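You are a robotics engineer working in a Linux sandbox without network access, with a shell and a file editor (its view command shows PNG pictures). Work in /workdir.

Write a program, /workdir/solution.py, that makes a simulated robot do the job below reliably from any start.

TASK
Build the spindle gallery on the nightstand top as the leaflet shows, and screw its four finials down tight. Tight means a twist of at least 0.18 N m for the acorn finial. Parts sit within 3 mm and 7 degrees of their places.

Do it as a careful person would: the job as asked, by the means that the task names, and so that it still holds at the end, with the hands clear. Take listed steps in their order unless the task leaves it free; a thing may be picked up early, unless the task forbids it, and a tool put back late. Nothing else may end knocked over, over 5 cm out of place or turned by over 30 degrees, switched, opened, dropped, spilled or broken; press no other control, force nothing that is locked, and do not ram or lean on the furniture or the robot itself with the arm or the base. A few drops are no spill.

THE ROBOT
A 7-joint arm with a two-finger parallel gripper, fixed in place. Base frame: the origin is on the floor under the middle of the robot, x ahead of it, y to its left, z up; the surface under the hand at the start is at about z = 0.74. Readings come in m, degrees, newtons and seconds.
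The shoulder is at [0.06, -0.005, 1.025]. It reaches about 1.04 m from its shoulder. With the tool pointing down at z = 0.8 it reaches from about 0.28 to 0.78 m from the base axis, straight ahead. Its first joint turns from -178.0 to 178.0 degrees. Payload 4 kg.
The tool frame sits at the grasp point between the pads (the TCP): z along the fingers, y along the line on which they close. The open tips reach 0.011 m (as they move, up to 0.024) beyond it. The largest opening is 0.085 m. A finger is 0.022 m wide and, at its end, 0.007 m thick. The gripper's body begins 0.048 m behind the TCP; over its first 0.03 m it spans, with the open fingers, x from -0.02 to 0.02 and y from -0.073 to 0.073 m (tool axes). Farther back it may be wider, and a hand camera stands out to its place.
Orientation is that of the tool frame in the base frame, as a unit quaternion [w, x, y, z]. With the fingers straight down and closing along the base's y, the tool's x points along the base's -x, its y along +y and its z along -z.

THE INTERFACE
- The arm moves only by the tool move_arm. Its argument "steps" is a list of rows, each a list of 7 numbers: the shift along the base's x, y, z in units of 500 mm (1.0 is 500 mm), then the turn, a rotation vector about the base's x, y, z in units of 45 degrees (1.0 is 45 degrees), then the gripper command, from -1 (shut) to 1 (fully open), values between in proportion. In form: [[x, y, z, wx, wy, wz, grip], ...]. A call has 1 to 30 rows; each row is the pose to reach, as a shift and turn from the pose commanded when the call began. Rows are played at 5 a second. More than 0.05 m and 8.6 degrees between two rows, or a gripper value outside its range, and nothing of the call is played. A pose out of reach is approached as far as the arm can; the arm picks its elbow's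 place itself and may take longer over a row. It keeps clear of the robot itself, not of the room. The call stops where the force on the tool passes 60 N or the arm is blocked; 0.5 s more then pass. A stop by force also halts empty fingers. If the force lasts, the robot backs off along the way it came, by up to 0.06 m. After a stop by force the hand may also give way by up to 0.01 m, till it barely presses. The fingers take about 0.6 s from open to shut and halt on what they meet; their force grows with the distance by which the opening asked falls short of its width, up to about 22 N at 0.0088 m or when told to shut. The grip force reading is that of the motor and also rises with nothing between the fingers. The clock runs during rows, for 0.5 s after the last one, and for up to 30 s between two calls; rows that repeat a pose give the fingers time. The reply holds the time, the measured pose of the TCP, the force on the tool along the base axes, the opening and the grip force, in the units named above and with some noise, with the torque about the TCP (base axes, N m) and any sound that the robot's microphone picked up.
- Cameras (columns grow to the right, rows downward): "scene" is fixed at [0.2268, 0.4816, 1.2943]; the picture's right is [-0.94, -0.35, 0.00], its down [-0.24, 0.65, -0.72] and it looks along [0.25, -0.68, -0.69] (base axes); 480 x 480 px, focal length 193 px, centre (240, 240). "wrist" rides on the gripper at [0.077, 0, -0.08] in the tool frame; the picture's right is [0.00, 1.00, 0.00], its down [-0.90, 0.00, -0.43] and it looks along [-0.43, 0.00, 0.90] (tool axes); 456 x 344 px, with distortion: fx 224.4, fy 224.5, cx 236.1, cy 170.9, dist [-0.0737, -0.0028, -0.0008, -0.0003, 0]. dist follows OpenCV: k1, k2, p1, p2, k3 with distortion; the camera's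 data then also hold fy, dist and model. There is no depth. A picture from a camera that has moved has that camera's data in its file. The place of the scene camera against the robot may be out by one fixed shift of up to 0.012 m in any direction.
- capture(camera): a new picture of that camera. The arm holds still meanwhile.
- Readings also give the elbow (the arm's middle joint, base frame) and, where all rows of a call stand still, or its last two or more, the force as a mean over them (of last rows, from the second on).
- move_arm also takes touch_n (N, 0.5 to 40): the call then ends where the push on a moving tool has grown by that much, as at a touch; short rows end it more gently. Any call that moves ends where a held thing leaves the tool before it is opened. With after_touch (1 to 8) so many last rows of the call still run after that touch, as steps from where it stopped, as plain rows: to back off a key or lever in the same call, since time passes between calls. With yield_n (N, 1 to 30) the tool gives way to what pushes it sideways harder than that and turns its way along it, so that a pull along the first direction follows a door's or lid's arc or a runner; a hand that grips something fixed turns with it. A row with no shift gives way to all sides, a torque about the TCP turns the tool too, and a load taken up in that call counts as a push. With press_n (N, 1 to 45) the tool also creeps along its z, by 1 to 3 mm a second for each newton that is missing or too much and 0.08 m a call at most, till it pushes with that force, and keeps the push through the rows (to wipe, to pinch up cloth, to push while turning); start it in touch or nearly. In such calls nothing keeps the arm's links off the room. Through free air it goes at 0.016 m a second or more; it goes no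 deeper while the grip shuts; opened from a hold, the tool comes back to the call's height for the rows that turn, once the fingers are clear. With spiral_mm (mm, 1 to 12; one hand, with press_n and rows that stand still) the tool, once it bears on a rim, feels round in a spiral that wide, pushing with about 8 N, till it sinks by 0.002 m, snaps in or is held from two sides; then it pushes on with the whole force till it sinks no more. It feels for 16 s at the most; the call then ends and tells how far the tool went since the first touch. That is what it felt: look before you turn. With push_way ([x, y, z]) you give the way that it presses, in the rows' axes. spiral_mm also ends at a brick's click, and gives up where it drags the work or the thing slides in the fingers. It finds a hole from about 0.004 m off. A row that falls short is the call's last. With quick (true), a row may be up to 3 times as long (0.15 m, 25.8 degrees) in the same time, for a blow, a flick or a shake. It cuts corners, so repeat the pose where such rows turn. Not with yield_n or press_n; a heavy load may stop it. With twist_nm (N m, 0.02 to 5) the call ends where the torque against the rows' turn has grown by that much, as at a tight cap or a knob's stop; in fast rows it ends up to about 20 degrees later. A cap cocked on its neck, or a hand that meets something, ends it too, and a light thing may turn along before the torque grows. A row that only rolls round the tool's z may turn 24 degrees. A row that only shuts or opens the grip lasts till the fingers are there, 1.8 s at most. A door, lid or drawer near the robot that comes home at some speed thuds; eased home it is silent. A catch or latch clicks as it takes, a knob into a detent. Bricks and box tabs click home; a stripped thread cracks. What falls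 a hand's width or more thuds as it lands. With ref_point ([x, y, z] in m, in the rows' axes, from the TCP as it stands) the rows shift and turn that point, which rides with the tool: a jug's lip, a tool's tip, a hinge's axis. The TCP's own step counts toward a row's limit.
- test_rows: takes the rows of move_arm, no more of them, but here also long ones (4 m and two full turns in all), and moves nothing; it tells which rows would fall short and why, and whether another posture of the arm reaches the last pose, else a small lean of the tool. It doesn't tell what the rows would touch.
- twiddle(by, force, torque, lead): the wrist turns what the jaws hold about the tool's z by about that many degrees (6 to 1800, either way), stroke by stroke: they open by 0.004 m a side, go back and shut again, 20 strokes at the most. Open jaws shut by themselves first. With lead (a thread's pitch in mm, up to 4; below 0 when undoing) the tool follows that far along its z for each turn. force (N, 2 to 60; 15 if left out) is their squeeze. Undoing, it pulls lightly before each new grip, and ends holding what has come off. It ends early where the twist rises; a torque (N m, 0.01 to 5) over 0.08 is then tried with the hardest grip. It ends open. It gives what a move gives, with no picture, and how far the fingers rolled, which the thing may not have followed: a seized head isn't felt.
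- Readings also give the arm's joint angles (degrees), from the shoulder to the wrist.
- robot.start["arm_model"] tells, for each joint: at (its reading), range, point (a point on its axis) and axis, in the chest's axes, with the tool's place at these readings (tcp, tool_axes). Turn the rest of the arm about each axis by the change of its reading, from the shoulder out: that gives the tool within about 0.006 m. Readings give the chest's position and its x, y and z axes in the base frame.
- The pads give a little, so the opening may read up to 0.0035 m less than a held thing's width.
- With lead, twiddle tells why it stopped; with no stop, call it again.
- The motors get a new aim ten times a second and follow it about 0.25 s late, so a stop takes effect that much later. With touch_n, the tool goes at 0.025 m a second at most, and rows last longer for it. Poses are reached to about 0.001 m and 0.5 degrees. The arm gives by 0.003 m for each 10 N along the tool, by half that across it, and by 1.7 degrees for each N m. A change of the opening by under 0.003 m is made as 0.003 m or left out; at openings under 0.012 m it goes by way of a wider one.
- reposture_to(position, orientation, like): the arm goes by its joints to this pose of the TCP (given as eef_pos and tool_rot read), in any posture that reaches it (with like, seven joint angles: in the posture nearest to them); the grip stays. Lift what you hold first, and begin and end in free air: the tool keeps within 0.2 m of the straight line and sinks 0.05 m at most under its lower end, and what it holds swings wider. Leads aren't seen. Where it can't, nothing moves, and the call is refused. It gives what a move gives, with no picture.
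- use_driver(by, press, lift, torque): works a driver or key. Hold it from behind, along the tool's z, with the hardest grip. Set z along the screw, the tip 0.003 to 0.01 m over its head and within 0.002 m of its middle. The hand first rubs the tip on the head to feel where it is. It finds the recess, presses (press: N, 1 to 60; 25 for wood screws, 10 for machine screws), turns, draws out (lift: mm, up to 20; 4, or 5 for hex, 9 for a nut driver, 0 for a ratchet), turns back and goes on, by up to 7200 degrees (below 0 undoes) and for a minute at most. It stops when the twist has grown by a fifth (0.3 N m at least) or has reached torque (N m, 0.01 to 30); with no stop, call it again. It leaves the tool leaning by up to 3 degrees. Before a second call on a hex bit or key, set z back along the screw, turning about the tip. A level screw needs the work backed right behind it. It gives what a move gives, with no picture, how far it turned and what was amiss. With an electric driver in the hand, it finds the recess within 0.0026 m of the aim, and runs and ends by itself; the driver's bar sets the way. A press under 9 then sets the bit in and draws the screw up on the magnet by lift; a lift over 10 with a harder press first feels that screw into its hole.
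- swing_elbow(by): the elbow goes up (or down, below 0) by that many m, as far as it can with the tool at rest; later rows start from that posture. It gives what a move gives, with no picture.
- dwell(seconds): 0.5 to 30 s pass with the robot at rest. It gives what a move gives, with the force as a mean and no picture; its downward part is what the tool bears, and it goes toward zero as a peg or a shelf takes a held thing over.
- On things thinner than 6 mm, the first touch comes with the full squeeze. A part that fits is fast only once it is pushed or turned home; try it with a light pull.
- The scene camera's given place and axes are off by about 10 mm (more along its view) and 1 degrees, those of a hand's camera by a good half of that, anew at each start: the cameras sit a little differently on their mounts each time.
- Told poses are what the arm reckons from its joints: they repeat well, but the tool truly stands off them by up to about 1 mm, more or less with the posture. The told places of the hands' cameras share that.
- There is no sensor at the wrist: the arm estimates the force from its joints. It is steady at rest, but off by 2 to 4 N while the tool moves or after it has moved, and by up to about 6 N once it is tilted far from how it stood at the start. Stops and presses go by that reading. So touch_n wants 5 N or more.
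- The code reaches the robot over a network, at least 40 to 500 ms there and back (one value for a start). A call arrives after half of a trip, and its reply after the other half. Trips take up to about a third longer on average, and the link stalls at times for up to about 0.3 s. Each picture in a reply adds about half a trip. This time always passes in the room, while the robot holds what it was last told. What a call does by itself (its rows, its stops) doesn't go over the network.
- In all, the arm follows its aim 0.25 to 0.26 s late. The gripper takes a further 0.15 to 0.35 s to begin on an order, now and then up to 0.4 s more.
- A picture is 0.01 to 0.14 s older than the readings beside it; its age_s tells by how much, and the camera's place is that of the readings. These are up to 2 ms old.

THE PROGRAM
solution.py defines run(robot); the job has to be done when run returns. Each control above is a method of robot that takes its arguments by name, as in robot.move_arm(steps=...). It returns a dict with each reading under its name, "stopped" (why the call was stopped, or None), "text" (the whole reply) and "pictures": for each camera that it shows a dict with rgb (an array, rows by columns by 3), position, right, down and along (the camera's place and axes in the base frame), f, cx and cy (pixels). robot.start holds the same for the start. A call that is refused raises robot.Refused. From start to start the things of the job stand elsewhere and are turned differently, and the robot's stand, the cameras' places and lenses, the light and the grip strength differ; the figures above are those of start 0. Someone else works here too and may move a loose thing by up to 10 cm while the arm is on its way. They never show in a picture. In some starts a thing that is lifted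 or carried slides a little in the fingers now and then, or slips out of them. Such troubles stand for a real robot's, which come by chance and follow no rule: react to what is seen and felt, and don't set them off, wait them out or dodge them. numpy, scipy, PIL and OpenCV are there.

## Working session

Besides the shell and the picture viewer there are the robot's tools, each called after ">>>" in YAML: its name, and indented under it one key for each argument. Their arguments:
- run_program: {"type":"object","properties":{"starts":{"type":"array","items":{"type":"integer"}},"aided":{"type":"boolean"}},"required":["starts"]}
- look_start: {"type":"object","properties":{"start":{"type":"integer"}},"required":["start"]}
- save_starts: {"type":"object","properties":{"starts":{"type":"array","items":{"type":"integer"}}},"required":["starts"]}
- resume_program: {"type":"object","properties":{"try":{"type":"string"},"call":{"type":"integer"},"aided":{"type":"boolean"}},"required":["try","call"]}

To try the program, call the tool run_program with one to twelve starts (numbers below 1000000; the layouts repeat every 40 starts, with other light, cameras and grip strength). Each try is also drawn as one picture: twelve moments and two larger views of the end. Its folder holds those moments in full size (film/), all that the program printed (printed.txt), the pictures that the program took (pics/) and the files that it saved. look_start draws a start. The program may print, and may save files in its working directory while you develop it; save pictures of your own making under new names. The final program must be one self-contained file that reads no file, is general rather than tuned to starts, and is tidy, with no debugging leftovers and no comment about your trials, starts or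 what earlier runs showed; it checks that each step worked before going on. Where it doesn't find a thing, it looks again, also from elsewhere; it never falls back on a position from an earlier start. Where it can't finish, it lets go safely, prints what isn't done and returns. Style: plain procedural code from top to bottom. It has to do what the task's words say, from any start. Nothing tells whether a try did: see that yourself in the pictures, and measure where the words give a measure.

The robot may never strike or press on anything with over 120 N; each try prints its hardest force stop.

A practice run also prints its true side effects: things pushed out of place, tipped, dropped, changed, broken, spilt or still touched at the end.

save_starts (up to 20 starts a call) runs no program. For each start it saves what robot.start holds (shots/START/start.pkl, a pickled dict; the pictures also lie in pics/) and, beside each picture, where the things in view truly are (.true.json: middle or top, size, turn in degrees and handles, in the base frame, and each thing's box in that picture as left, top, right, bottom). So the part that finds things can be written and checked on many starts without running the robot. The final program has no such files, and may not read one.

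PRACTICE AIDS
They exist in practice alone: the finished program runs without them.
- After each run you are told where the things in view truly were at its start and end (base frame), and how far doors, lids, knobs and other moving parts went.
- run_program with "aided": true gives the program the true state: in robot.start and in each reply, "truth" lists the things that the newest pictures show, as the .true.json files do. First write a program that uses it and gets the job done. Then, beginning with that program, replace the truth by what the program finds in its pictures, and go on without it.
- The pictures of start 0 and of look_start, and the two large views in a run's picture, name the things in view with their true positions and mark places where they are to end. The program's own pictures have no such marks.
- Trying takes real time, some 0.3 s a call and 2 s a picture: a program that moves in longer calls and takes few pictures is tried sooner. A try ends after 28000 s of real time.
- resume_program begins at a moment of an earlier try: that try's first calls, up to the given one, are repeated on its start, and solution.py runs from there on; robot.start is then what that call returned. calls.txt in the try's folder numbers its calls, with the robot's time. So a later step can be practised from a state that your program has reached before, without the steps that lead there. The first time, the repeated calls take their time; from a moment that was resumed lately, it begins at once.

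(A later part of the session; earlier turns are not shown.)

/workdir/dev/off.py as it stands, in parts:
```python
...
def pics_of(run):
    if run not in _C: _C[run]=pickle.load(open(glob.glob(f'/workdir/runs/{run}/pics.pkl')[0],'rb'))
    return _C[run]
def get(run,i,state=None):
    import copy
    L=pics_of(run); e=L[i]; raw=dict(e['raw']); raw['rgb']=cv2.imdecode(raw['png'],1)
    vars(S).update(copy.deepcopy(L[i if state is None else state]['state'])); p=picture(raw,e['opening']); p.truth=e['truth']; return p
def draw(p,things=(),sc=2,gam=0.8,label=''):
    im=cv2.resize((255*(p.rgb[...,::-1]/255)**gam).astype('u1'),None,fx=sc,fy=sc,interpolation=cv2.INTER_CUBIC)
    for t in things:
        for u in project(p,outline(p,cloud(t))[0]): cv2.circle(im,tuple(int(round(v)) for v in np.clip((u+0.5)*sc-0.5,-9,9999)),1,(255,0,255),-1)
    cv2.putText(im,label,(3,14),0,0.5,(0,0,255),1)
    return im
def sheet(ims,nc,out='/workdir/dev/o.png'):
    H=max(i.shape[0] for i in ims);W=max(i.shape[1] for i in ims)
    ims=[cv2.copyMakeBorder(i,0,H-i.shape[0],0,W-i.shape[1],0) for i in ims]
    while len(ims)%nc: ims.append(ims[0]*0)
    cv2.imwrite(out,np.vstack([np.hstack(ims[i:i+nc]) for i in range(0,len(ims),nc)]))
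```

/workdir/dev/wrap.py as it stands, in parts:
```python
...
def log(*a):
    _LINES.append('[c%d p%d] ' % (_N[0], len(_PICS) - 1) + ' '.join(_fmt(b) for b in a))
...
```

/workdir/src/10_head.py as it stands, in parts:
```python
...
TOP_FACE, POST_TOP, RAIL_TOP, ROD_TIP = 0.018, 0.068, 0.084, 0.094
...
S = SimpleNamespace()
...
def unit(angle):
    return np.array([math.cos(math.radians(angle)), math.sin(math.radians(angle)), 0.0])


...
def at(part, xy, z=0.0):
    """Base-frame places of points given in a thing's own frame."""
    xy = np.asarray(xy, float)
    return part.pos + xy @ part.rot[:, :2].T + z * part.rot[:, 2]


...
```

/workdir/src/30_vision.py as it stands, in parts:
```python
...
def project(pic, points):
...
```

>>> run_program:
  starts: [10,12,25,5,2,4,7,8]

```text
start 10: the program ran to its end; ended at 1202 s after 630 calls; force stops 0; side effects: gal finial2 is still touched; picture: runs/020_start10/film.png
truly, at the start (base frame, m): nightstand top middle [0.484, 0.146, 0.787], turned -91.0 degrees; corner post middle [0.449, -0.039, 0.765], turned 164.0 degrees; corner post middle [0.321, 0.099, 0.765], turned -43.0 degrees; corner post middle [0.603, -0.165, 0.765], turned 18.0 degrees; corner post middle [0.389, -0.046, 0.765], turned -141.0 degrees; turned spindle middle [0.395, 0.47, 0.783], turned -90.0 degrees; turned spindle middle [0.395, 0.425, 0.783], turned -90.0 degrees; turned spindle middle [0.395, 0.38, 0.783], turned -90.0 degrees; turned spindle middle [0.44, 0.47, 0.783], turned -90.0 degrees; turned spindle middle [0.44, 0.425, 0.783], turned -90.0 degrees; turned spindle middle [0.44, 0.38, 0.783], turned -90.0 degrees; turned spindle middle [0.485, 0.47, 0.783], turned -90.0 degrees; turned spindle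 middle [0.485, 0.425, 0.783], turned -90.0 degrees; turned spindle middle [0.485, 0.38, 0.783], turned -90.0 degrees; long rail middle [0.362, 0.15, 0.748], turned -90.0 degrees; short rail middle [0.511, -0.089, 0.748], turned -180.0 degrees
truly, at the end (base frame, m): nightstand top middle [0.479, 0.142, 0.787], turned -90.0 degrees; corner post middle [0.407, 0.278, 0.783], turned -96.0 degrees; corner post middle [0.551, 0.277, 0.783], turned -33.0 degrees; corner post middle [0.407, 0.007, 0.783], turned 37.0 degrees; corner post middle [0.55, 0.006, 0.783], turned -132.0 degrees; turned spindle middle [0.504, 0.277, 0.783], turned -109.0 degrees; turned spindle middle [0.502, 0.007, 0.783], turned -140.0 degrees; turned spindle middle [0.454, 0.007, 0.783], turned -139.0 degrees; turned spindle middle [0.456, 0.277, 0.783], turned -100.0 degrees; long rail middle [0.551, 0.142, 0.816], turned -90.0 degrees; short rail middle [0.48, 0.277, 0.816], turned 0.0 degrees; short rail middle [0.479, 0.007, 0.816], turned -1.0 degrees; acorn finial middle [0.456, -0.203, 0.755], turned 78.0 degrees; acorn finial middle [0.615, -0.04, 0.755], turned 158.0 degrees; acorn finial middle [0.408, 0.196, 1.069], turned -134.0 degrees; acorn finial middle [0.552, 0.277, 0.839], turned -97.0 degrees
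Stopped: a finial does not go on
16 built; 2 troubles; [c630 p140] END 1202.4 cpu 29.9

start 12: the program ran to its end; ended at 1502 s after 750 calls; force stops 0; side effects: gal finial0 is still touched; picture: runs/020_start12/film.png
truly, at the start (base frame, m): nightstand top middle [0.336, 0.509, 0.787], turned 150.0 degrees; corner post middle [0.346, 0.227, 0.765], turned -132.0 degrees; corner post middle [0.682, 0.339, 0.765], turned -106.0 degrees; corner post middle [0.733, 0.273, 0.765], turned -42.0 degrees; corner post middle [0.422, 0.245, 0.765], turned 111.0 degrees; turned spindle middle [0.017, 0.612, 0.783], turned -45.0 degrees; turned spindle middle [0.049, 0.58, 0.783], turned -45.0 degrees; turned spindle middle [0.081, 0.548, 0.783], turned -45.0 degrees; turned spindle middle [0.049, 0.643, 0.783], turned -45.0 degrees; turned spindle middle [0.081, 0.612, 0.783], turned -45.0 degrees; turned spindle middle [0.113, 0.58, 0.783], turned -45.0 degrees; turned spindle middle [0.081, 0.675, 0.783], turned -45.0 degrees; turned spindle middle [0.113, 0.644, 0.783], turned -45.0 degrees; turned spindle middle [0.145, 0.612, 0.783], turned -45.0 degrees; long rail middle [0.222, 0.379, 0.748], turned -44.0 degrees; short rail middle [0.526, 0.377, 0.748], turned 28.0 degrees
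truly, at the end (base frame, m): nightstand top middle [0.338, 0.506, 0.787], turned 150.0 degrees; corner post middle [0.491, 0.5, 0.783], turned -91.0 degrees; corner post middle [0.258, 0.637, 0.783], turned 3.0 degrees; turned spindle middle [0.234, 0.595, 0.783], turned -66.0 degrees; turned spindle middle [0.21, 0.554, 0.783], turned -55.0 degrees; long rail middle [0.302, 0.444, 0.816], turned -31.0 degrees; short rail middle [0.222, 0.575, 0.816], turned -121.0 degrees; short rail middle [0.455, 0.437, 0.816], turned -120.0 degrees; acorn finial middle [0.337, 0.29, 1.072], turned -119.0 degrees; acorn finial middle [0.608, 0.13, 0.755], turned 138.0 degrees; acorn finial middle [0.418, 0.375, 0.839], turned -24.0 degrees; acorn finial middle [0.664, 0.226, 0.755], turned -57.0 degrees
Stopped: a finial does not go on
16 built; 3 troubles; [c750 p142] END 1502.1 cpu 35.7

start 25: the program ran to its end; ended at 500 s after 289 calls; force stops 0; side effects: none; picture: runs/020_start25/film.png
truly, at the start (base frame, m): nightstand top middle [0.556, 0.216, 0.787], turned 95.0 degrees; corner post middle [0.6, -0.318, 0.765], turned -10.0 degrees; corner post middle [0.532, -0.044, 0.765], turned 75.0 degrees; corner post middle [0.57, -0.102, 0.765], turned -85.0 degrees; corner post middle [0.387, -0.049, 0.765], turned 170.0 degrees; turned spindle middle [0.395, 0.52, 0.783], turned -90.0 degrees; turned spindle middle [0.395, 0.475, 0.783], turned -90.0 degrees; turned spindle middle [0.395, 0.43, 0.783], turned -90.0 degrees; turned spindle middle [0.44, 0.52, 0.783], turned -90.0 degrees; turned spindle middle [0.44, 0.475, 0.783], turned -90.0 degrees; turned spindle middle [0.44, 0.43, 0.783], turned -90.0 degrees; turned spindle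 middle [0.485, 0.52, 0.783], turned -90.0 degrees; turned spindle middle [0.485, 0.475, 0.783], turned -90.0 degrees; turned spindle middle [0.485, 0.43, 0.783], turned -90.0 degrees; long rail middle [0.355, 0.235, 0.748], turned -90.0 degrees; short rail middle [0.481, 0.007, 0.748], turned 8.0 degrees
truly, at the end (base frame, m): nightstand top middle [0.557, 0.217, 0.787], turned 95.0 degrees; corner post middle [0.64, 0.088, 0.783], turned 25.0 degrees; corner post middle [0.542, 0.183, 0.783], turned 91.0 degrees; corner post middle [0.474, 0.345, 0.783], turned -30.0 degrees; corner post middle [0.496, 0.076, 0.783], turned -165.0 degrees; turned spindle middle [0.395, 0.52, 0.783], turned -90.0 degrees; turned spindle middle [0.395, 0.475, 0.783], turned -90.0 degrees; turned spindle middle [0.395, 0.43, 0.783], turned -90.0 degrees; turned spindle middle [0.44, 0.52, 0.783], turned -90.0 degrees; turned spindle middle [0.44, 0.475, 0.783], turned -90.0 degrees; turned spindle middle [0.44, 0.43, 0.783], turned -90.0 degrees; turned spindle middle [0.485, 0.52, 0.783], turned -90.0 degrees; turned spindle middle [0.485, 0.475, 0.783], turned -90.0 degrees; turned spindle middle [0.485, 0.43, 0.783], turned -90.0 degrees; long rail middle [0.355, 0.235, 0.748], turned -90.0 degrees; short rail middle [0.481, 0.007, 0.748], turned 8.0 degrees
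Stopped: no post is to be found
3 built; 4 troubles; [c289 p124] END 500.0 cpu 87.1

start 5: the program ran to its end; ended at 1183 s after 603 calls; force stops 0; side effects: gal finial2 is still touched; picture: runs/020_start5/film.png
truly, at the start (base frame, m): nightstand top middle [0.429, 0.506, 0.787], turned -40.0 degrees; corner post middle [0.467, 0.244, 0.765], turned 173.0 degrees; corner post middle [0.873, 0.336, 0.765], turned 161.0 degrees; corner post middle [0.674, 0.421, 0.765], turned 134.0 degrees; corner post middle [0.616, 0.177, 0.765], turned 109.0 degrees; turned spindle middle [0.123, 0.647, 0.783], turned -45.0 degrees; turned spindle middle [0.155, 0.615, 0.783], turned -45.0 degrees; turned spindle middle [0.187, 0.583, 0.783], turned -45.0 degrees; turned spindle middle [0.155, 0.679, 0.783], turned -45.0 degrees; turned spindle middle [0.187, 0.647, 0.783], turned -45.0 degrees; turned spindle middle [0.219, 0.615, 0.783], turned -45.0 degrees; turned spindle middle [0.187, 0.711, 0.783], turned -45.0 degrees; turned spindle middle [0.219, 0.679, 0.783], turned -45.0 degrees; turned spindle middle [0.251, 0.647, 0.783], turned -45.0 degrees; long rail middle [0.32, 0.403, 0.748], turned 132.0 degrees; short rail middle [0.58, 0.355, 0.748], turned 41.0 degrees
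truly, at the end (base frame, m): nightstand top middle [0.416, 0.5, 0.787], turned -36.0 degrees; corner post middle [0.35, 0.638, 0.783], turned -154.0 degrees; corner post middle [0.483, 0.362, 0.783], turned -124.0 degrees; corner post middle [0.265, 0.522, 0.783], turned -175.0 degrees; corner post middle [0.568, 0.478, 0.783], turned 131.0 degrees; turned spindle middle [0.495, 0.532, 0.783], turned -22.0 degrees; turned spindle middle [0.423, 0.585, 0.783], turned -42.0 degrees; turned spindle middle [0.386, 0.611, 0.783], turned -32.0 degrees; turned spindle middle [0.531, 0.505, 0.783], turned -132.0 degrees; turned spindle middle [0.459, 0.558, 0.783], turned -122.0 degrees; turned spindle middle [0.511, 0.401, 0.783], turned -82.0 degrees; turned spindle middle [0.539, 0.44, 0.783], turned -91.0 degrees; long rail middle [0.459, 0.558, 0.816], turned 144.0 degrees; short rail middle [0.525, 0.42, 0.816], turned 54.0 degrees; short rail middle [0.307, 0.58, 0.816], turned 54.0 degrees; acorn finial middle [0.765, 0.339, 0.755], turned 121.0 degrees
Stopped: a finial does not go on
16 built; 2 troubles; [c603 p128] END 1182.7 cpu 24.5

start 2: the program ran to its end; ended at 1303 s after 616 calls; force stops 0; side effects: gal finial2 is still touched; picture: runs/020_start2/film.png
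truly, at the start (base frame, m): nightstand top middle [0.554, 0.22, 0.787], turned -93.0 degrees; corner post middle [0.536, -0.158, 0.765], turned -36.0 degrees; corner post middle [0.615, -0.175, 0.765], turned 22.0 degrees; corner post middle [0.683, 0.113, 0.765], turned -140.0 degrees; corner post middle [0.473, -0.082, 0.765], turned 88.0 degrees; turned spindle middle [0.445, 0.52, 0.783], turned -90.0 degrees; turned spindle middle [0.445, 0.475, 0.783], turned -90.0 degrees; turned spindle middle [0.445, 0.43, 0.783], turned -90.0 degrees; turned spindle middle [0.49, 0.475, 0.783], turned -90.0 degrees; turned spindle middle [0.49, 0.43, 0.783], turned -90.0 degrees; turned spindle middle [0.535, 0.475, 0.783], turned -90.0 degrees; turned spindle middle [0.535, 0.43, 0.783], turned -90.0 degrees; long rail middle [0.403, 0.192, 0.748], turned -96.0 degrees; short rail middle [0.487, -0.255, 0.748], turned 94.0 degrees; short rail middle [0.574, -0.029, 0.748], turned 6.0 degrees; acorn finial middle [0.722, -0.229, 0.755], turned -39.0 degrees
truly, at the end (base frame, m): nightstand top middle [0.551, 0.219, 0.787], turned -92.0 degrees; corner post middle [0.619, 0.082, 0.783], turned -8.0 degrees; corner post middle [0.483, 0.356, 0.783], turned 77.0 degrees; corner post middle [0.475, 0.086, 0.783], turned 168.0 degrees; corner post middle [0.627, 0.352, 0.783], turned 126.0 degrees; turned spindle middle [0.579, 0.353, 0.783], turned -101.0 degrees; turned spindle middle [0.623, 0.217, 0.783], turned -102.0 degrees; turned spindle middle [0.626, 0.307, 0.783], turned -91.0 degrees; turned spindle middle [0.571, 0.083, 0.783], turned -132.0 degrees; turned spindle middle [0.62, 0.126, 0.783], turned -92.0 degrees; turned spindle middle [0.624, 0.262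, 0.783], turned -93.0 degrees; turned spindle middle [0.523, 0.084, 0.783], turned -132.0 degrees; turned spindle middle [0.531, 0.355, 0.783], turned -92.0 degrees; turned spindle middle [0.622, 0.172, 0.783], turned -93.0 degrees; long rail middle [0.623, 0.217, 0.816], turned -92.0 degrees; short rail middle [0.555, 0.354, 0.816], turned -2.0 degrees
Stopped: a finial does not go on
16 built; 2 troubles; [c616 p128] END 1302.7 cpu 26.9

start 4: the program ran to its end; ended at 1413 s after 761 calls; force stops 0; side effects: gal finial2 is still touched; picture: runs/020_start4/film.png
truly, at the start (base frame, m): nightstand top middle [0.302, 0.498, 0.787], turned -48.0 degrees; corner post middle [0.585, 0.425, 0.765], turned 7.0 degrees; corner post middle [0.612, 0.062, 0.765], turned -151.0 degrees; corner post middle [0.48, 0.503, 0.765], turned -69.0 degrees; corner post middle [0.513, 0.245, 0.765], turned 129.0 degrees; turned spindle middle [-0.018, 0.647, 0.783], turned -45.0 degrees; turned spindle middle [0.014, 0.615, 0.783], turned -45.0 degrees; turned spindle middle [0.046, 0.583, 0.783], turned -45.0 degrees; turned spindle middle [0.014, 0.679, 0.783], turned -45.0 degrees; turned spindle middle [0.046, 0.647, 0.783], turned -45.0 degrees; turned spindle middle [0.078, 0.615, 0.783], turned -45.0 degrees; turned spindle middle [0.046, 0.711, 0.783], turned -45.0 degrees; turned spindle middle [0.078, 0.679, 0.783], turned -45.0 degrees; turned spindle middle [0.109, 0.647, 0.783], turned -45.0 degrees; long rail middle [0.168, 0.403, 0.748], turned 132.0 degrees; short rail middle [0.623, 0.163, 0.748], turned -150.0 degrees
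truly, at the end (base frame, m): nightstand top middle [0.301, 0.495, 0.787], turned -48.0 degrees; corner post middle [0.336, 0.346, 0.783], turned 18.0 degrees; corner post middle [0.444, 0.442, 0.783], turned -93.0 degrees; corner post middle [0.157, 0.548, 0.783], turned -23.0 degrees; turned spindle middle [0.228, 0.612, 0.783], turned -63.0 degrees; turned spindle middle [0.354, 0.543, 0.783], turned -54.0 degrees; turned spindle middle [0.294, 0.61, 0.783], turned -44.0 degrees; turned spindle middle [0.408, 0.41, 0.783], turned -83.0 degrees; turned spindle middle [0.384, 0.509, 0.783], turned -43.0 degrees; turned spindle middle [0.324, 0.576, 0.783], turned -44.0 degrees; turned spindle middle [0.373, 0.378, 0.783], turned -84.0 degrees; turned spindle middle [0.193, 0.58, 0.783], turned -53.0 degrees; turned spindle middle [0.414, 0.475, 0.783], turned -44.0 degrees; long rail middle [0.354, 0.543, 0.816], turned 132.0 degrees; short rail middle [0.39, 0.393, 0.823], turned 42.0 degrees; short rail middle [0.211, 0.596, 0.816], turned 42.0 degrees
Stopped: a finial does not go on
16 built; 4 troubles; [c761 p162] END 1413.1 cpu 36.6

start 7: the program ran to its end; ended at 1313 s after 632 calls; force stops 0; side effects: gal finial3 is still touched; picture: runs/020_start7/film.png
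truly, at the start (base frame, m): nightstand top middle [0.477, 0.173, 0.787], turned -90.0 degrees; corner post middle [0.543, -0.129, 0.765], turned -107.0 degrees; corner post middle [0.622, -0.3, 0.765], turned -60.0 degrees; corner post middle [0.487, -0.209, 0.765], turned 131.0 degrees; corner post middle [0.346, -0.257, 0.765], turned 105.0 degrees; turned spindle middle [0.395, 0.47, 0.783], turned -90.0 degrees; turned spindle middle [0.395, 0.425, 0.783], turned -90.0 degrees; turned spindle middle [0.395, 0.38, 0.783], turned -90.0 degrees; turned spindle middle [0.44, 0.47, 0.783], turned -90.0 degrees; turned spindle middle [0.44, 0.425, 0.783], turned -90.0 degrees; turned spindle middle [0.44, 0.38, 0.783], turned -90.0 degrees; turned spindle middle [0.485, 0.47, 0.783], turned -90.0 degrees; turned spindle middle [0.485, 0.425, 0.783], turned -90.0 degrees; turned spindle middle [0.485, 0.38, 0.783], turned -90.0 degrees; long rail middle [0.334, 0.219, 0.748], turned -87.0 degrees; short rail middle [0.516, -0.059, 0.748], turned -1.0 degrees
truly, at the end (base frame, m): nightstand top middle [0.476, 0.173, 0.787], turned -89.0 degrees; corner post middle [0.403, 0.307, 0.783], turned -58.0 degrees; corner post middle [0.405, 0.037, 0.783], turned -25.0 degrees; corner post middle [0.549, 0.039, 0.783], turned 162.0 degrees; corner post middle [0.547, 0.309, 0.783], turned 175.0 degrees; turned spindle middle [0.548, 0.174, 0.783], turned -99.0 degrees; turned spindle middle [0.547, 0.264, 0.783], turned -88.0 degrees; turned spindle middle [0.501, 0.038, 0.783], turned -129.0 degrees; turned spindle middle [0.547, 0.219, 0.783], turned -80.0 degrees; turned spindle middle [0.453, 0.038, 0.783], turned -129.0 degrees; turned spindle middle [0.548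, 0.129, 0.783], turned -92.0 degrees; long rail middle [0.548, 0.174, 0.816], turned 91.0 degrees; short rail middle [0.477, 0.038, 0.816], turned 1.0 degrees; short rail middle [0.475, 0.308, 0.816], turned 1.0 degrees; acorn finial middle [0.593, -0.129, 0.755], turned 124.0 degrees; acorn finial middle [0.546, 0.309, 0.839], turned 57.0 degrees
Stopped: a finial does not go on
16 built; 2 troubles; [c632 p131] END 1313.2 cpu 27.1

start 8: the program ran to its end; ended at 843 s after 508 calls; force stops 0; side effects: gal finial3 is still touched; picture: runs/020_start8/film.png
truly, at the start (base frame, m): nightstand top middle [0.602, 0.136, 0.787], turned 86.0 degrees; corner post middle [0.537, -0.131, 0.765], turned 125.0 degrees; corner post middle [0.532, -0.367, 0.765], turned -38.0 degrees; corner post middle [0.457, -0.141, 0.765], turned -12.0 degrees; corner post middle [0.611, -0.193, 0.765], turned -42.0 degrees; turned spindle middle [0.495, 0.47, 0.783], turned -90.0 degrees; turned spindle middle [0.495, 0.425, 0.783], turned -90.0 degrees; turned spindle middle [0.495, 0.38, 0.783], turned -90.0 degrees; turned spindle middle [0.54, 0.47, 0.783], turned -90.0 degrees; turned spindle middle [0.54, 0.425, 0.783], turned -90.0 degrees; turned spindle middle [0.54, 0.38, 0.783], turned -90.0 degrees; turned spindle middle [0.585, 0.47, 0.783], turned -90.0 degrees; turned spindle middle [0.585, 0.425, 0.783], turned -90.0 degrees; turned spindle middle [0.585, 0.38, 0.783], turned -90.0 degrees; long rail middle [0.45, 0.039, 0.748], turned -87.0 degrees; short rail middle [0.727, -0.187, 0.748], turned 158.0 degrees
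truly, at the end (base frame, m): nightstand top middle [0.602, 0.136, 0.787], turned 86.0 degrees; corner post middle [0.54, 0.276, 0.783], turned 171.0 degrees; corner post middle [0.683, 0.266, 0.783], turned 27.0 degrees; corner post middle [0.521, 0.007, 0.783], turned -15.0 degrees; corner post middle [0.664, -0.004, 0.783], turned -27.0 degrees; turned spindle middle [0.636, 0.269, 0.783], turned -105.0 degrees; turned spindle middle [0.588, 0.273, 0.783], turned -105.0 degrees; long rail middle [0.53, 0.141, 0.816], turned -94.0 degrees; short rail middle [0.612, 0.271, 0.816], turned 176.0 degrees; short rail middle [0.592, 0.001, 0.816], turned 176.0 degrees; acorn finial middle [0.635, -0.076, 0.755], turned -46.0 degrees; acorn finial middle [0.46, 0.002, 1.058], turned -44.0 degrees
Stopped: a finial does not go on
16 built; 1 troubles; [c508 p106] END 843.2 cpu 16
```

```bash
cd /workdir && cat > dev/s.sh <<'EOF'
#!/bin/bash
# s.sh run pattern : grep in all logs of a run
for d in /workdir/runs/$1_start*; do echo "== ${d##*_}"; grep -E "$2" $d/log.txt | sed -E 's/stopped in row [0-9]+: //; s/the twist at the wrist rose to the torque asked for/TWIST/' | cut -c1-${3:-150}; done
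EOF
chmod +x dev/s.sh; dev/s.sh 020 "TROUBLE|LOST|twiddle|height|blocked|travel stopped|STOP |SOUND" 120
```

```text
== start10
[c323 p87] height -1.13 TOUCH (2 -0.5 1.2)
[c326 p87] height -0.925 TOUCH (2.4 -1.9 1.5)
[c358 p94] height -1.05 TOUCH (1.3 -0.2 2.4)
[c361 p94] height -1.25 TOUCH (2 0.1 1.9)
[c406 p103] height -1.17 TOUCH (1.4 -0.8 0.2)
[c409 p103] height -1.37 TOUCH (1.4 0.8 1.5)
[c438 p107] twiddle [0.4  0.3  3.56] None -150.8 900.0 6
[c439 p107] twiddle [ 0.5  -0.3   2.26] None -168.2 740.0 5
[c440 p107] twiddle [-0.3   0.4   0.96] TWIST -114.9 502.0 5
[c445 p107] twiddle [-0.5   1.3   0.06] TWIST -118.0 1 2
[c447 p107] twiddle [-0.6  -0.1  -0.14] TWIST -122.3 1 2
[c452 p107] twiddle [-0.5   0.3   0.26] TWIST -124.7 1 2
[c455 p107] twiddle [-0.2   0.5   0.46] TWIST -125.9 1 2
[c456 p107] TROUBLE a finial does not come tight
[c629 p140] TROUBLE a finial does not go on
== start12
[c337 p87] height -1.12 TOUCH (-0.4 -0.3 3.3)
[c340 p87] height -1.02 TOUCH (1.3 -1.3 0.4)
[c375 p94] TROUBLE the grip missed a short rail
[c463 p115] height -0.864 TOUCH (0 -1 3.2)
[c466 p115] height -0.764 TOUCH (-0.7 -1.2 1.2)
[c487 p119] travel stopped None [ -3.02  -0.6  109.57] (37.3 66.2 1.1 22.5 0.2 117.5 -149.9)
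[c498 p121] travel stopped None [ 279.04 -265.39    8.49] (35.9 68.1 0.7 21.7 -2.1 117.6 -155.8)
[c566 p125] height 1.41 TOUCH (-0.5 -2.7 0.8)
[c569 p125] height 1.41 TOUCH (-1.1 -0.5 2)
[c600 p129] twiddle [0.5  0.   4.78] None -174.1 790.0 5
[c601 p129] twiddle [0.5  0.4  4.28] None -172.9 900.0 6
[c602 p129] twiddle [-0.2  -0.2   3.78] TWIST -75.4 476.0 5
[c604 p129] twiddle [-0.3  -0.7  -0.32] TWIST -79 2 2
[c609 p129] twiddle [ 0.1  -0.9  -0.72] TWIST -54.9 149.0 6
[c611 p129] twiddle [-0.2  -0.8   0.48] TWIST -30.3 140.0 4
[c613 p129] twiddle [-0.1  -0.6   0.58] TWIST -31.2 1 2
[c614 p129] TROUBLE a finial does not come tight
[c749 p142] TROUBLE a finial does not go on
== start2
[c353 p87] height -0.989 None (-0.8 -2.3 8.9)
[c356 p87] height -0.889 TOUCH (1.4 1.1 1.4)
[c392 p94] height -0.753 TOUCH (1.4 0.7 0)
[c395 p94] height -1.15 TOUCH (-0.2 -0.3 0.8)
[c426 p101] height -0.749 TOUCH (0 -0.1 0.2)
[c429 p101] height -1.05 TOUCH (-0.2 0.7 0.5)
[c445 p105] twiddle [-0.12  0.37  3.51] None -154.8 890.0 6
[c446 p105] twiddle [-0.12  0.87  1.71] None -154.1 900.0 6
[c447 p105] twiddle [-0.42  0.57  0.31] TWIST -8.6 370.0 5
[c451 p105] twiddle [-0.32  0.77 -0.29] TWIST -11.7 2 2
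[c456 p105] twiddle [-0.72  0.87 -0.59] TWIST -14.6 1 2
[c458 p105] twiddle [-0.52  0.47  0.51] TWIST -16.2 2 2
[c463 p105] twiddle [-0.52  0.17  0.01] TWIST -18.4 2 2
[c464 p105] TROUBLE a finial does not come tight
[c615 p128] TROUBLE a finial does not go on
== start25
[c68 p24] STOP the held thing left the tool
[c68 p24] SOUND (heard: thud)
[c68 p24] LOST post [524.48 236.72 925.02] 0 117.5
[c68 p24] TROUBLE a post slipped out of the fingers
[c168 p64] TROUBLE no post is to be found
[c228 p94] TROUBLE no post is to be found
[c288 p124] TROUBLE no post is to be found
== start4
[c372 p88] height -0.877 None (-0.2 -3 7.9)
[c375 p88] height -1.08 None (-1.1 -1.2 8.5)
[c409 p97] height -1.03 None (-0.2 -2.1 9.3)
[c412 p97] height -0.935 None (0.4 -1 8.4)
[c461 p106] TROUBLE no grip suits a short rail
[c510 p122] STOP the held thing left the tool
[c510 p122] LOST short rail [631.39 168.76 842.  ] 0 823.2
[c510 p122] TROUBLE a short rail slipped out of the fingers
[c597 p145] height 5.58 TOUCH (-0.2 -0.8 1.7)
[c600 p145] height 6.08 TOUCH (1.1 -0.3 -0.1)
[c617 p149] twiddle [-0.22  0.6   3.69] None -146.9 880.0 6
[c618 p149] twiddle [-0.42 -0.4   1.29] None -146.0 900.0 6
[c619 p149] twiddle [-0.02 -0.1   0.49] TWIST -19.1 383.0 5
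[c621 p149] twiddle [ 0.18  0.3  -0.71] TWIST -21.2 2 2
[c623 p149] twiddle [-1.02 -1.    0.79] TWIST -23.5 2 2
[c625 p149] twiddle [ 0.08 -0.2  -0.11] TWIST -27.1 1 2
[c627 p149] twiddle [-0.22 -0.4  -0.11] TWIST -29.3 1 2
[c631 p149] TROUBLE a finial does not come tight
[c760 p162] TROUBLE a finial does not go on
== start5
[c318 p87] height -1.86 None (-0.7 -1.1 8.1)
[c321 p87] height -1.96 None (-1.4 -1.3 6.9)
[c354 p95] height -2.21 None (0.1 -2.7 8.7)
[c357 p95] height -2.21 None (-0.9 -2.1 7.5)
[c383 p101] height -2.18 TOUCH (1.1 -0.7 2.7)
[c386 p101] height -2.18 None (-0.4 -1.1 8)
[c452 p115] twiddle [-1.1   0.1   2.92] None -149.0 900.0 6
[c453 p115] twiddle [-1.8   0.4   0.32] None -149.4 900.0 6
[c454 p115] twiddle [-1.1   0.5   0.02] TWIST -137.0 337.0 4
[c456 p115] twiddle [-0.3   0.2   0.02] TWIST 34.5 2 2
[c458 p115] twiddle [-0.5   0.    0.02] TWIST 30.5 2 2
[c463 p115] twiddle [ 0.   -0.4  -0.18] TWIST 28.5 2 2
[c465 p115] twiddle [ 0.2   1.5  -0.98] TWIST -61.5 87 4
[c466 p115] TROUBLE a finial does not come tight
[c602 p128] TROUBLE a finial does not go on
== start7
[c361 p87] height -1.61 TOUCH (1.2 -0.5 3.2)
[c364 p87] height -1.41 TOUCH (1.4 -1.3 3.3)
[c400 p95] height -1.35 TOUCH (1 -0.6 2.6)
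[c403 p95] height -1.55 TOUCH (1.7 -0.5 2.1)
[c444 p104] height -1.16 TOUCH (-0.4 -2.3 3.3)
[c447 p104] height -1.36 TOUCH (0.5 0 4.4)
[c465 p108] twiddle [ 0.37 -1.23  0.04] None -153.2 900.0 6
[c466 p108] twiddle [ 1.77 -0.73 -2.36] None -152.8 900.0 6
[c467 p108] twiddle [ 1.17 -0.63 -3.76] TWIST -17 371.0 5
[c469 p108] twiddle [ 0.87 -0.53  0.44] TWIST -20.2 1 2
[c471 p108] twiddle [ 0.87 -0.53  0.34] TWIST -23.7 1 2
[c473 p108] twiddle [ 0.67 -0.43  0.24] TWIST -25.5 1 2
[c478 p108] twiddle [-0.43  0.17  0.24] TWIST -25.4 0 2
[c482 p108] TROUBLE a finial does not come tight
[c631 p131] TROUBLE a finial does not go on
== start8
[c339 p87] height -1.27 TOUCH (0.8 1 2.9)
[c342 p87] height -1.37 TOUCH (0.6 -0.6 0.7)
[c383 p96] height -1.28 TOUCH (0.5 -0.9 1.7)
[c386 p96] height -1.28 TOUCH (2.2 -0.6 1.1)
[c417 p103] height -1.1 TOUCH (2.6 0.7 1.4)
[c420 p103] height -1.1 TOUCH (-0.9 0.5 1.5)
[c506 p106] TROUBLE a finial does not go on
```

```bash
cd /workdir && f(){ sed -n "/$2/,/$3/p" runs/020_start$1/log.txt | sed -E 's/stopped in row [0-9]+: //' | cut -c1-140 | head -$4; }; echo 8; f 8 "STEP (finial" END 16; echo 4; f 4 "c412 " "STEP (finial" 90 | grep -v "found finial\|leaflet\|survey"; echo 12;  f 12 "c466 " "STEP (finial" 40
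```

```text
8
[c421 p103] STEP (finial (-0.135 0.072) 0 0.084) 723.8
[c423 p104] sight finial 0.974 0.378 [-1.28  0.2 ] 0
[c427 p104] gripped finial 1 340 0 0.04 0.0255 [ 0.11  0.39 -0.02] 735.9
[c432 p106] sight top 0.792 0.291 [-3.44 -1.7 ] -0.782
[c434 p106] probe [0. 0.] [ 0.26  0.45 -0.2 ] TOUCH (1.3 -0.3 1.2)
[c440 p106] probe [1.2 0. ] [-0.54 -0.95  0.2 ] TOUCH (0.2 -0.9 1.5)
[c445 p106] probe [0.6  1.04] [-0.94  1.05 -0.1 ] TOUCH (0.2 -1 0.6)
[c451 p106] probe [-0.6   1.04] [0.56 0.95 0.2 ] TOUCH (2 -2.4 2.6)
[c457 p106] probe [-1.2  0. ] [1.16 1.05 0.1 ] TOUCH (0.1 0 1)
[c460 p106] probe [-0.6  -1.04] [ 1.06 -0.95  0.3 ] TOUCH (0.6 0.8 2.5)
[c466 p106] probe [ 0.6  -1.04] [ 0.76 -1.65  0.2 ] TOUCH (-0.2 0.3 0.4)
[c469 p106] probe [2.3 0. ] [-2.44 -1.45  0.1 ] TOUCH (0.7 -1.4 2)
[c472 p106] probe [1.86 1.35] [-2.14  0.25 -0.  ] TOUCH (2.2 -0.7 0.8)
[c478 p106] probe [0.71 2.19] [-1.44  1.75 -0.  ] TOUCH (1.3 -0.8 0.4)
[c481 p106] probe [-0.71  2.19] [-1.04  2.35 -0.  ] TOUCH (0.7 -0.7 1)
[c484 p106] probe [-1.86  1.35] [ 0.86  1.55 -0.1 ] TOUCH (-0.3 -0.1 1.7)
4
[c412 p97] height -0.935 None (0.4 -1 8.4)
[c413 p97] STEP (short rail (0.135 0) 90 0.068) 635.2
[c415 p98] sight short rail 0.927 0.235 [-0.56 -0.94] -0.786
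[c415 p98] notch 0.23 -12 [0.32 0.01] 0
[c417 p99] sight short rail 0.989 0.194 [-0.42  0.38] -0.0691
[c424 p99] gripped short rail 1 0 0 0.036 0.022 [-0.23  0.05 -0.12] 654.7
[c425 p100] in hand [-0.11  0.15  0.  ] [ 0.18 -0.   26.38]
[c433 p101] sight short rail 0.933 0.233 [0.68 0.24] -0.0903
[c433 p101] notch 0.23 -12 [0.04 0.27] 0
[c435 p102] sight short rail 0.989 0.194 [-0.49 -0.41] -0.015
[c439 p102] gripped short rail 1 0 0 0.036 0.022 [-0.38 -0.3  -0.58] 685.3
[c440 p103] in hand [-0.12  0.17  0.  ] [ 0.47 -0.   25.91]
[c448 p104] sight short rail 0.931 0.235 [0.4  0.01] 0.0151
[c448 p104] notch 0.23 -12 [0.03 0.33] 0
[c450 p105] sight short rail 0.989 0.189 [-0.36 -0.14] 0.0395
[c454 p105] gripped short rail 1 0 0 0.036 0.022 [ 0.85 -0.1   0.38] 715.7
[c455 p106] in hand [0.09 0.47 0.  ] [-0.69 -0.   26.88]
[c461 p106] TROUBLE no grip suits a short rail
[c482 p116] short rail (0.821 0.000577)
[c484 p117] sight short rail 0.932 0.237 [-0.31 -0.39] -0.774
[c484 p117] notch 0.23 -12 [0.33 0.01] 0
[c486 p118] sight short rail 0.989 0.189 [-0.14  0.25] -0.0121
[c490 p118] gripped short rail 1 0 0 0.036 0.022 [-0.34 -0.21 -0.37] 787.3
[c491 p119] in hand [0.02 0.44 0.  ] [ 0.4  -0.   26.13]
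[c499 p120] sight short rail 0.932 0.23 [0.42 0.52] -0.367
[c499 p120] notch 0.23 -12 [0.03 0.3 ] 0
[c501 p121] sight short rail 0.989 0.213 [-0.36 -0.34] -0.00125
[c507 p121] gripped short rail 1 0 0 0.036 0.022 [-0.22 -0.32  0.43] 819.9
[c508 p122] in hand [-0.29  0.82 -0.  ] [ 0.35 -0.   26.92]
[c510 p122] STOP the held thing left the tool
[c510 p122] LOST short rail [631.39 168.76 842.  ] 0 823.2
[c510 p122] TROUBLE a short rail slipped out of the fingers
[c531 p132] short rail (0.779 0.000573)
[c533 p133] sight short rail 0.874 0.276 [-0.14 -0.33] -0.236
[c533 p133] notch 0.23 -12 [0.36 0.35] 0
[c536 p134] sight short rail 0.889 0.274 [-0.06  0.48] -0.0827
[c536 p134] notch 0.23 -12 [0.3  0.28] 0
[c538 p135] sight short rail 0.865 0.201 [-0.72 -0.9 ] -0.111
[c538 p135] notch 0.2 40 [0.36 0.36] 0
[c541 p136] sight short rail 0.871 0.425 [0.55 0.16] 0.0172
[c541 p136] notch 0.28 -6 [0.31 0.28] 0
[c544 p137] sight short rail 0.879 0.385 [0.64 0.8 ] -0.0357
[c544 p137] notch 0.28 -6 [0.22 0.22] 0
[c546 p138] sight short rail 0.863 0.324 [-1.04 -0.88] -0.0226
[c546 p138] notch 0.26 30 [0.27 0.33] 0
[c549 p139] sight short rail 0.868 0.287 [0.57 0.05] 0.104
[c549 p139] notch 0.26 -22 [0.37 0.32] 0
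[c553 p140] sight short rail 0.966 0.226 [-0.07  0.62] -0.123
[c557 p140] gripped short rail 1 0 0 0.036 0.022 [-0.09  0.39  0.73] 925.8
[c558 p141] in hand [0.88 0.42 0.  ] [-14.84  -0.    27.23]
[c563 p142] sight top 0.931 0.829 [0.51 3.41] 0.402
[c565 p143] sight top 0.773 0.433 [0.82 1.28] -0.125
[c565 p143] in hand None [-13.95  -0.    27.23]
[c568 p143] probe [0. 0.] [ 0.45  0.46 -4.88] None (1.6 1.9 0.8)
[c571 p143] seated [-0.35  1.06  7.42] TOUCH (1.1 -0.6 1.2)
[c574 p143] seated [0.65 0.26 7.32] TOUCH (0.2 -0.6 0.4)
[c577 p143] seated [0.65 0.36 7.42] TOUCH (0.3 -1.3 0.2)
[c580 p143] seated [-0.25  0.66  7.42] TOUCH (0.7 -2.1 0.5)
[c583 p143] seated [-0.65  0.56  7.52] TOUCH (1.6 -1.2 0.4)
[c586 p143] seated [-0.95  0.66  7.32] TOUCH (0.8 -0.3 0.6)
[c589 p143] seated [-0.15 -0.14  7.32] TOUCH (-1.5 0.6 1.1)
[c597 p145] height 5.58 TOUCH (-0.2 -0.8 1.7)
[c600 p145] height 6.08 TOUCH (1.1 -0.3 -0.1)
[c601 p145] STEP (finial (-0.135 0.072) 0 0.084) 996.9
12
[c466 p115] height -0.764 TOUCH (-0.7 -1.2 1.2)
[c467 p115] STEP (short rail (0.135 0) 90 0.068) 813.7
[c469 p116] sight short rail 0.929 0.223 [ 0.03 -0.13] -0.248
[c469 p116] notch 0.23 -12 [-0.    0.33] 0
[c471 p117] sight short rail 0.989 0.202 [ 0.02 -0.08] -0.00741
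[c475 p117] gripped short rail 0.00708 0 0 0.036 0.022 [ 0.14  0.05 -0.42] 832.0
[c476 p118] in hand [-0.18  0.16 -0.  ] [-0.15 -0.   26.08]
[c484 p119] sight short rail 0.945 0.235 [0.12 0.34] 0.0336
[c484 p119] notch 0.23 -12 [0.1  0.39] 0
[c487 p119] travel stopped None [ -3.02  -0.6  109.57] (37.3 66.2 1.1 22.5 0.2 117.5 -149.9)
[c490 p120] sight short rail 0.812 0.259 [-0.28  0.13] -0.0724
[c494 p120] gripped short rail 0.0367 0 12 0.036 0.0224 [0.99 0.54 1.37] 877.0
[c495 p121] in hand [-0.57 -0.28 -0.26] [-37.57  -0.    21.94]
[c498 p121] travel stopped None [ 279.04 -265.39    8.49] (35.9 68.1 0.7 21.7 -2.1 117.6 -155.8)
[c502 p122] sight top 1 10 [-0.01 -0.01] -0.0559
[c504 p123] sight top 0.964 0.445 [0.12 0.01] -0.0166
[c504 p123] in hand None [-38.13  -0.    21.67]
[c506 p123] probe [0. 0.] [-0.4   0.37 -2.51] TOUCH (0 -2.2 0.7)
[c509 p123] probe [1.2 0. ] [ 0.8   0.67 -2.21] TOUCH (0.5 -0.5 2.3)
[c513 p123] probe [0.6  1.04] [ 0.6  -0.23 -3.71] TOUCH (0.4 -1.2 3)
[c516 p123] probe [-0.6   1.04] [ 1.1  -0.73 -3.61] None (0.7 -2.5 3.5)
[c522 p123] probe [-1.2  0. ] [ 0.5  -1.03 -3.71] None (1.9 -0.1 2.5)
[c526 p123] probe [-0.6  -1.04] [-0.7   0.67 -2.71] TOUCH (0.2 -0.6 -0.1)
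[c529 p123] probe [ 0.6  -1.04] [-1.1   0.67 -2.71] TOUCH (0.2 -1.8 0.4)
[c532 p123] probe [2.3 0. ] [ 0.8   1.87 -2.31] TOUCH (0.8 -1 1.4)
[c535 p123] probe [1.86 1.35] [ 2.1   0.77 -2.61] TOUCH (1.8 -2 1.3)
[c541 p123] probe [0.71 2.19] [ 1.8  -1.33 -3.41] None (0 -2.1 4)
[c547 p123] probe [-0.71  2.19] [ 1.5  -1.33 -3.71] TOUCH (-1.8 -0.9 1.7)
[c550 p123] probe [-1.86  1.35] [ 0.5  -2.43 -3.91] None (1.1 -0.5 2.7)
[c556 p123] probe [-2.3  0. ] [-0.7  -1.33 -5.31] None (1.1 -1.4 1.8)
[c559 p123] seated [-1.5  -1.03 -1.01] None (0.9 -2.3 10.5)
[c566 p125] height 1.41 TOUCH (-0.5 -2.7 0.8)
[c569 p125] height 1.41 TOUCH (-1.1 -0.5 2)
[c570 p125] STEP (finial (-0.135 0.072) 0 0.084) 993.2
```

```bash
cd /workdir && cat > dev/t9.py <<'EOF'
exec(open('/workdir/dev/off.py').read())
ims=[]
for r,i in (('020_start8',106),('020_start10',106),('020_start5',114),('020_start4',133),('020_start4',140),('020_start4',142)):
    p=get(r,i); ims.append(draw(p,[S.top] if i not in(133,140) else (),1.4,0.7,f'{r}:{i}'))
sheet(ims,3)
EOF
python3 dev/t9.py
```

```text
(no output)
```

View /workdir/dev/o.png

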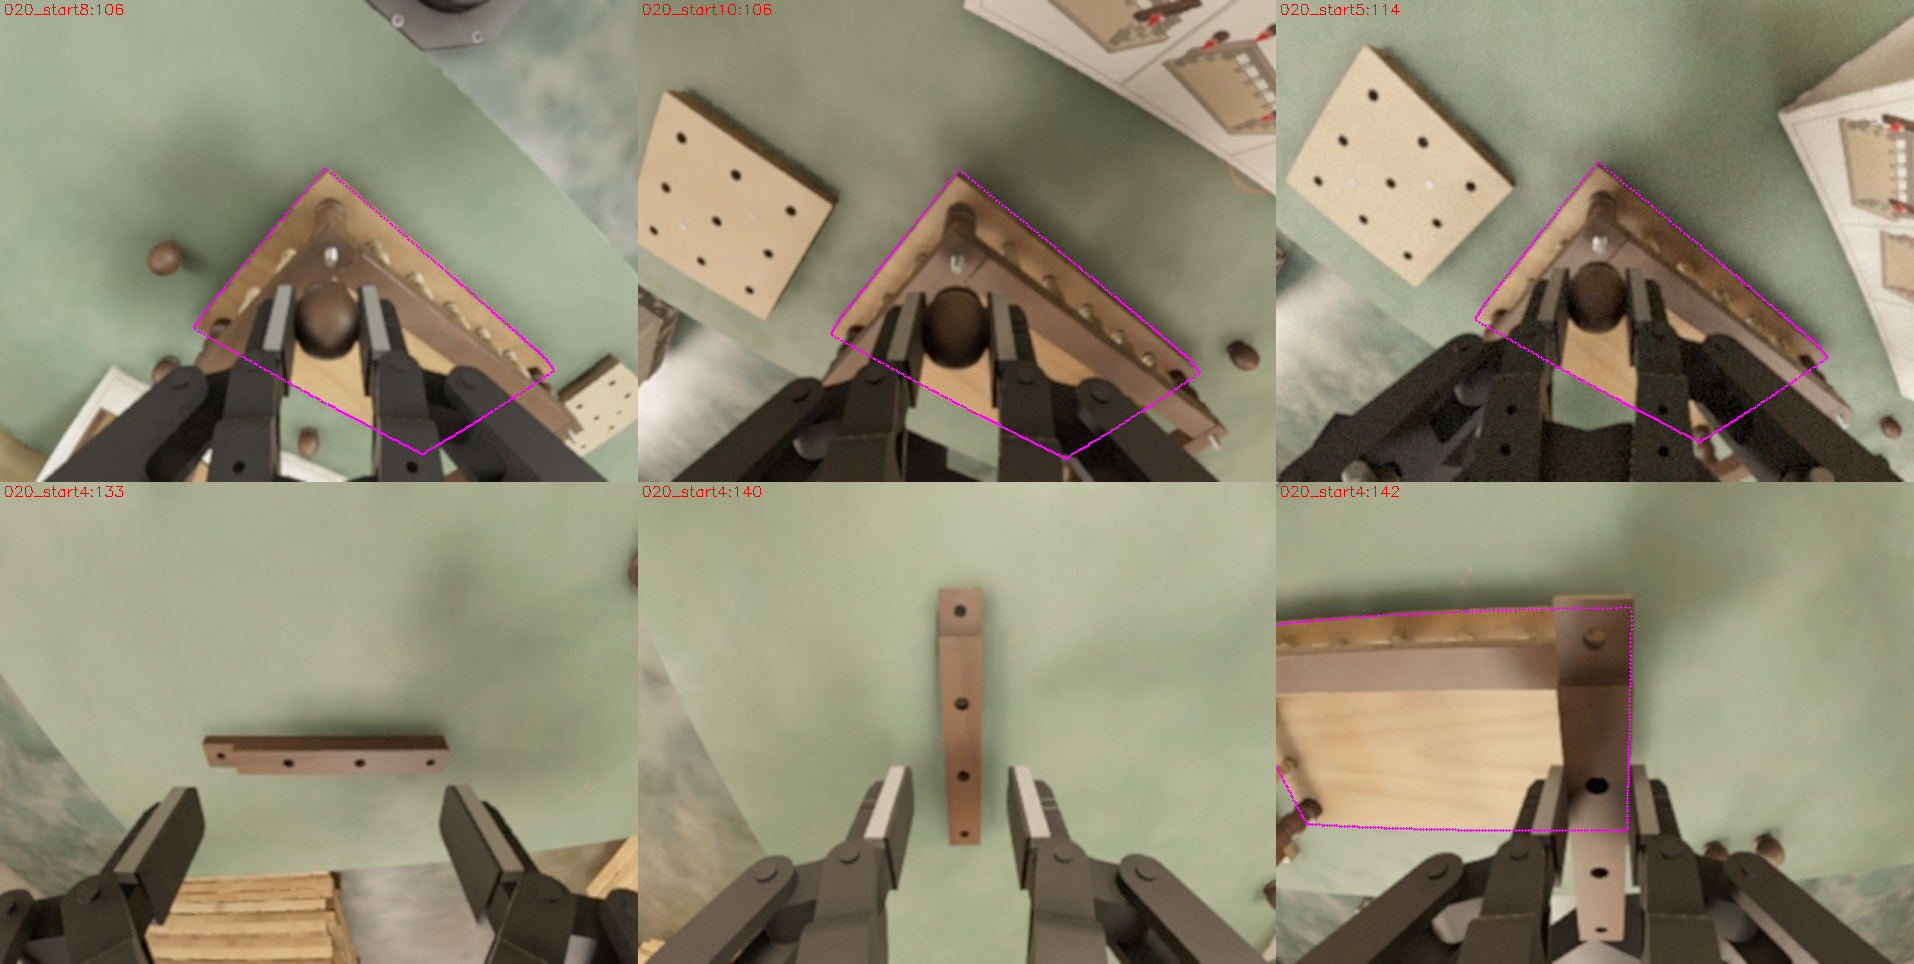

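```bash
cd /workdir && cat > dev/t9.py <<'EOF'
exec(open('/workdir/dev/off.py').read())
import re
ims=[]
for d in sorted(glob.glob('/workdir/runs/020_*')+glob.glob('/workdir/runs/019_start5')):
    r=d.split('/')[-1]; txt=open(d+'/log.txt').read()
    for m in list(re.finditer(r'STEP \(finial \((\S+) (\S+)\).*?p(\d+)\] probe \[0. 0.\] (\[.*?\])',txt,re.S))[:2]:
        i=int(m.group(3)); p=get(r,i,min(i+1,len(pics_of(r))-1)); rod=(float(m.group(1)),float(m.group(2)))
        tip=at(S.top,rod,ROD_TIP); u=project(p,tip); x,y=int(u[0]),int(u[1]); k=8
        im=cv2.resize((255*(p.rgb[y-18:y+18,x-18:x+18,::-1]/255)**0.7).astype('u1'),None,fx=k,fy=k,interpolation=cv2.INTER_CUBIC)
        for z in (ROD_TIP,RAIL_TOP):
            for a in range(0,360,30):
                q=(project(p,at(S.top,rod,z)+0.003*unit(a))-[x-18,y-18]+0.5)*k; cv2.circle(im,(int(q[0]),int(q[1])),1,(255,0,255) if z>0.09 else (0,255,0),-1)
        cv2.putText(im,f'{r}:{i}',(3,14),0,0.45,(0,255,255),1); cv2.putText(im,m.group(4),(3,280),0,0.45,(0,255,255),1); ims.append(im)
sheet(ims,5)
EOF
python3 dev/t9.py
```

```text
(no output)
```

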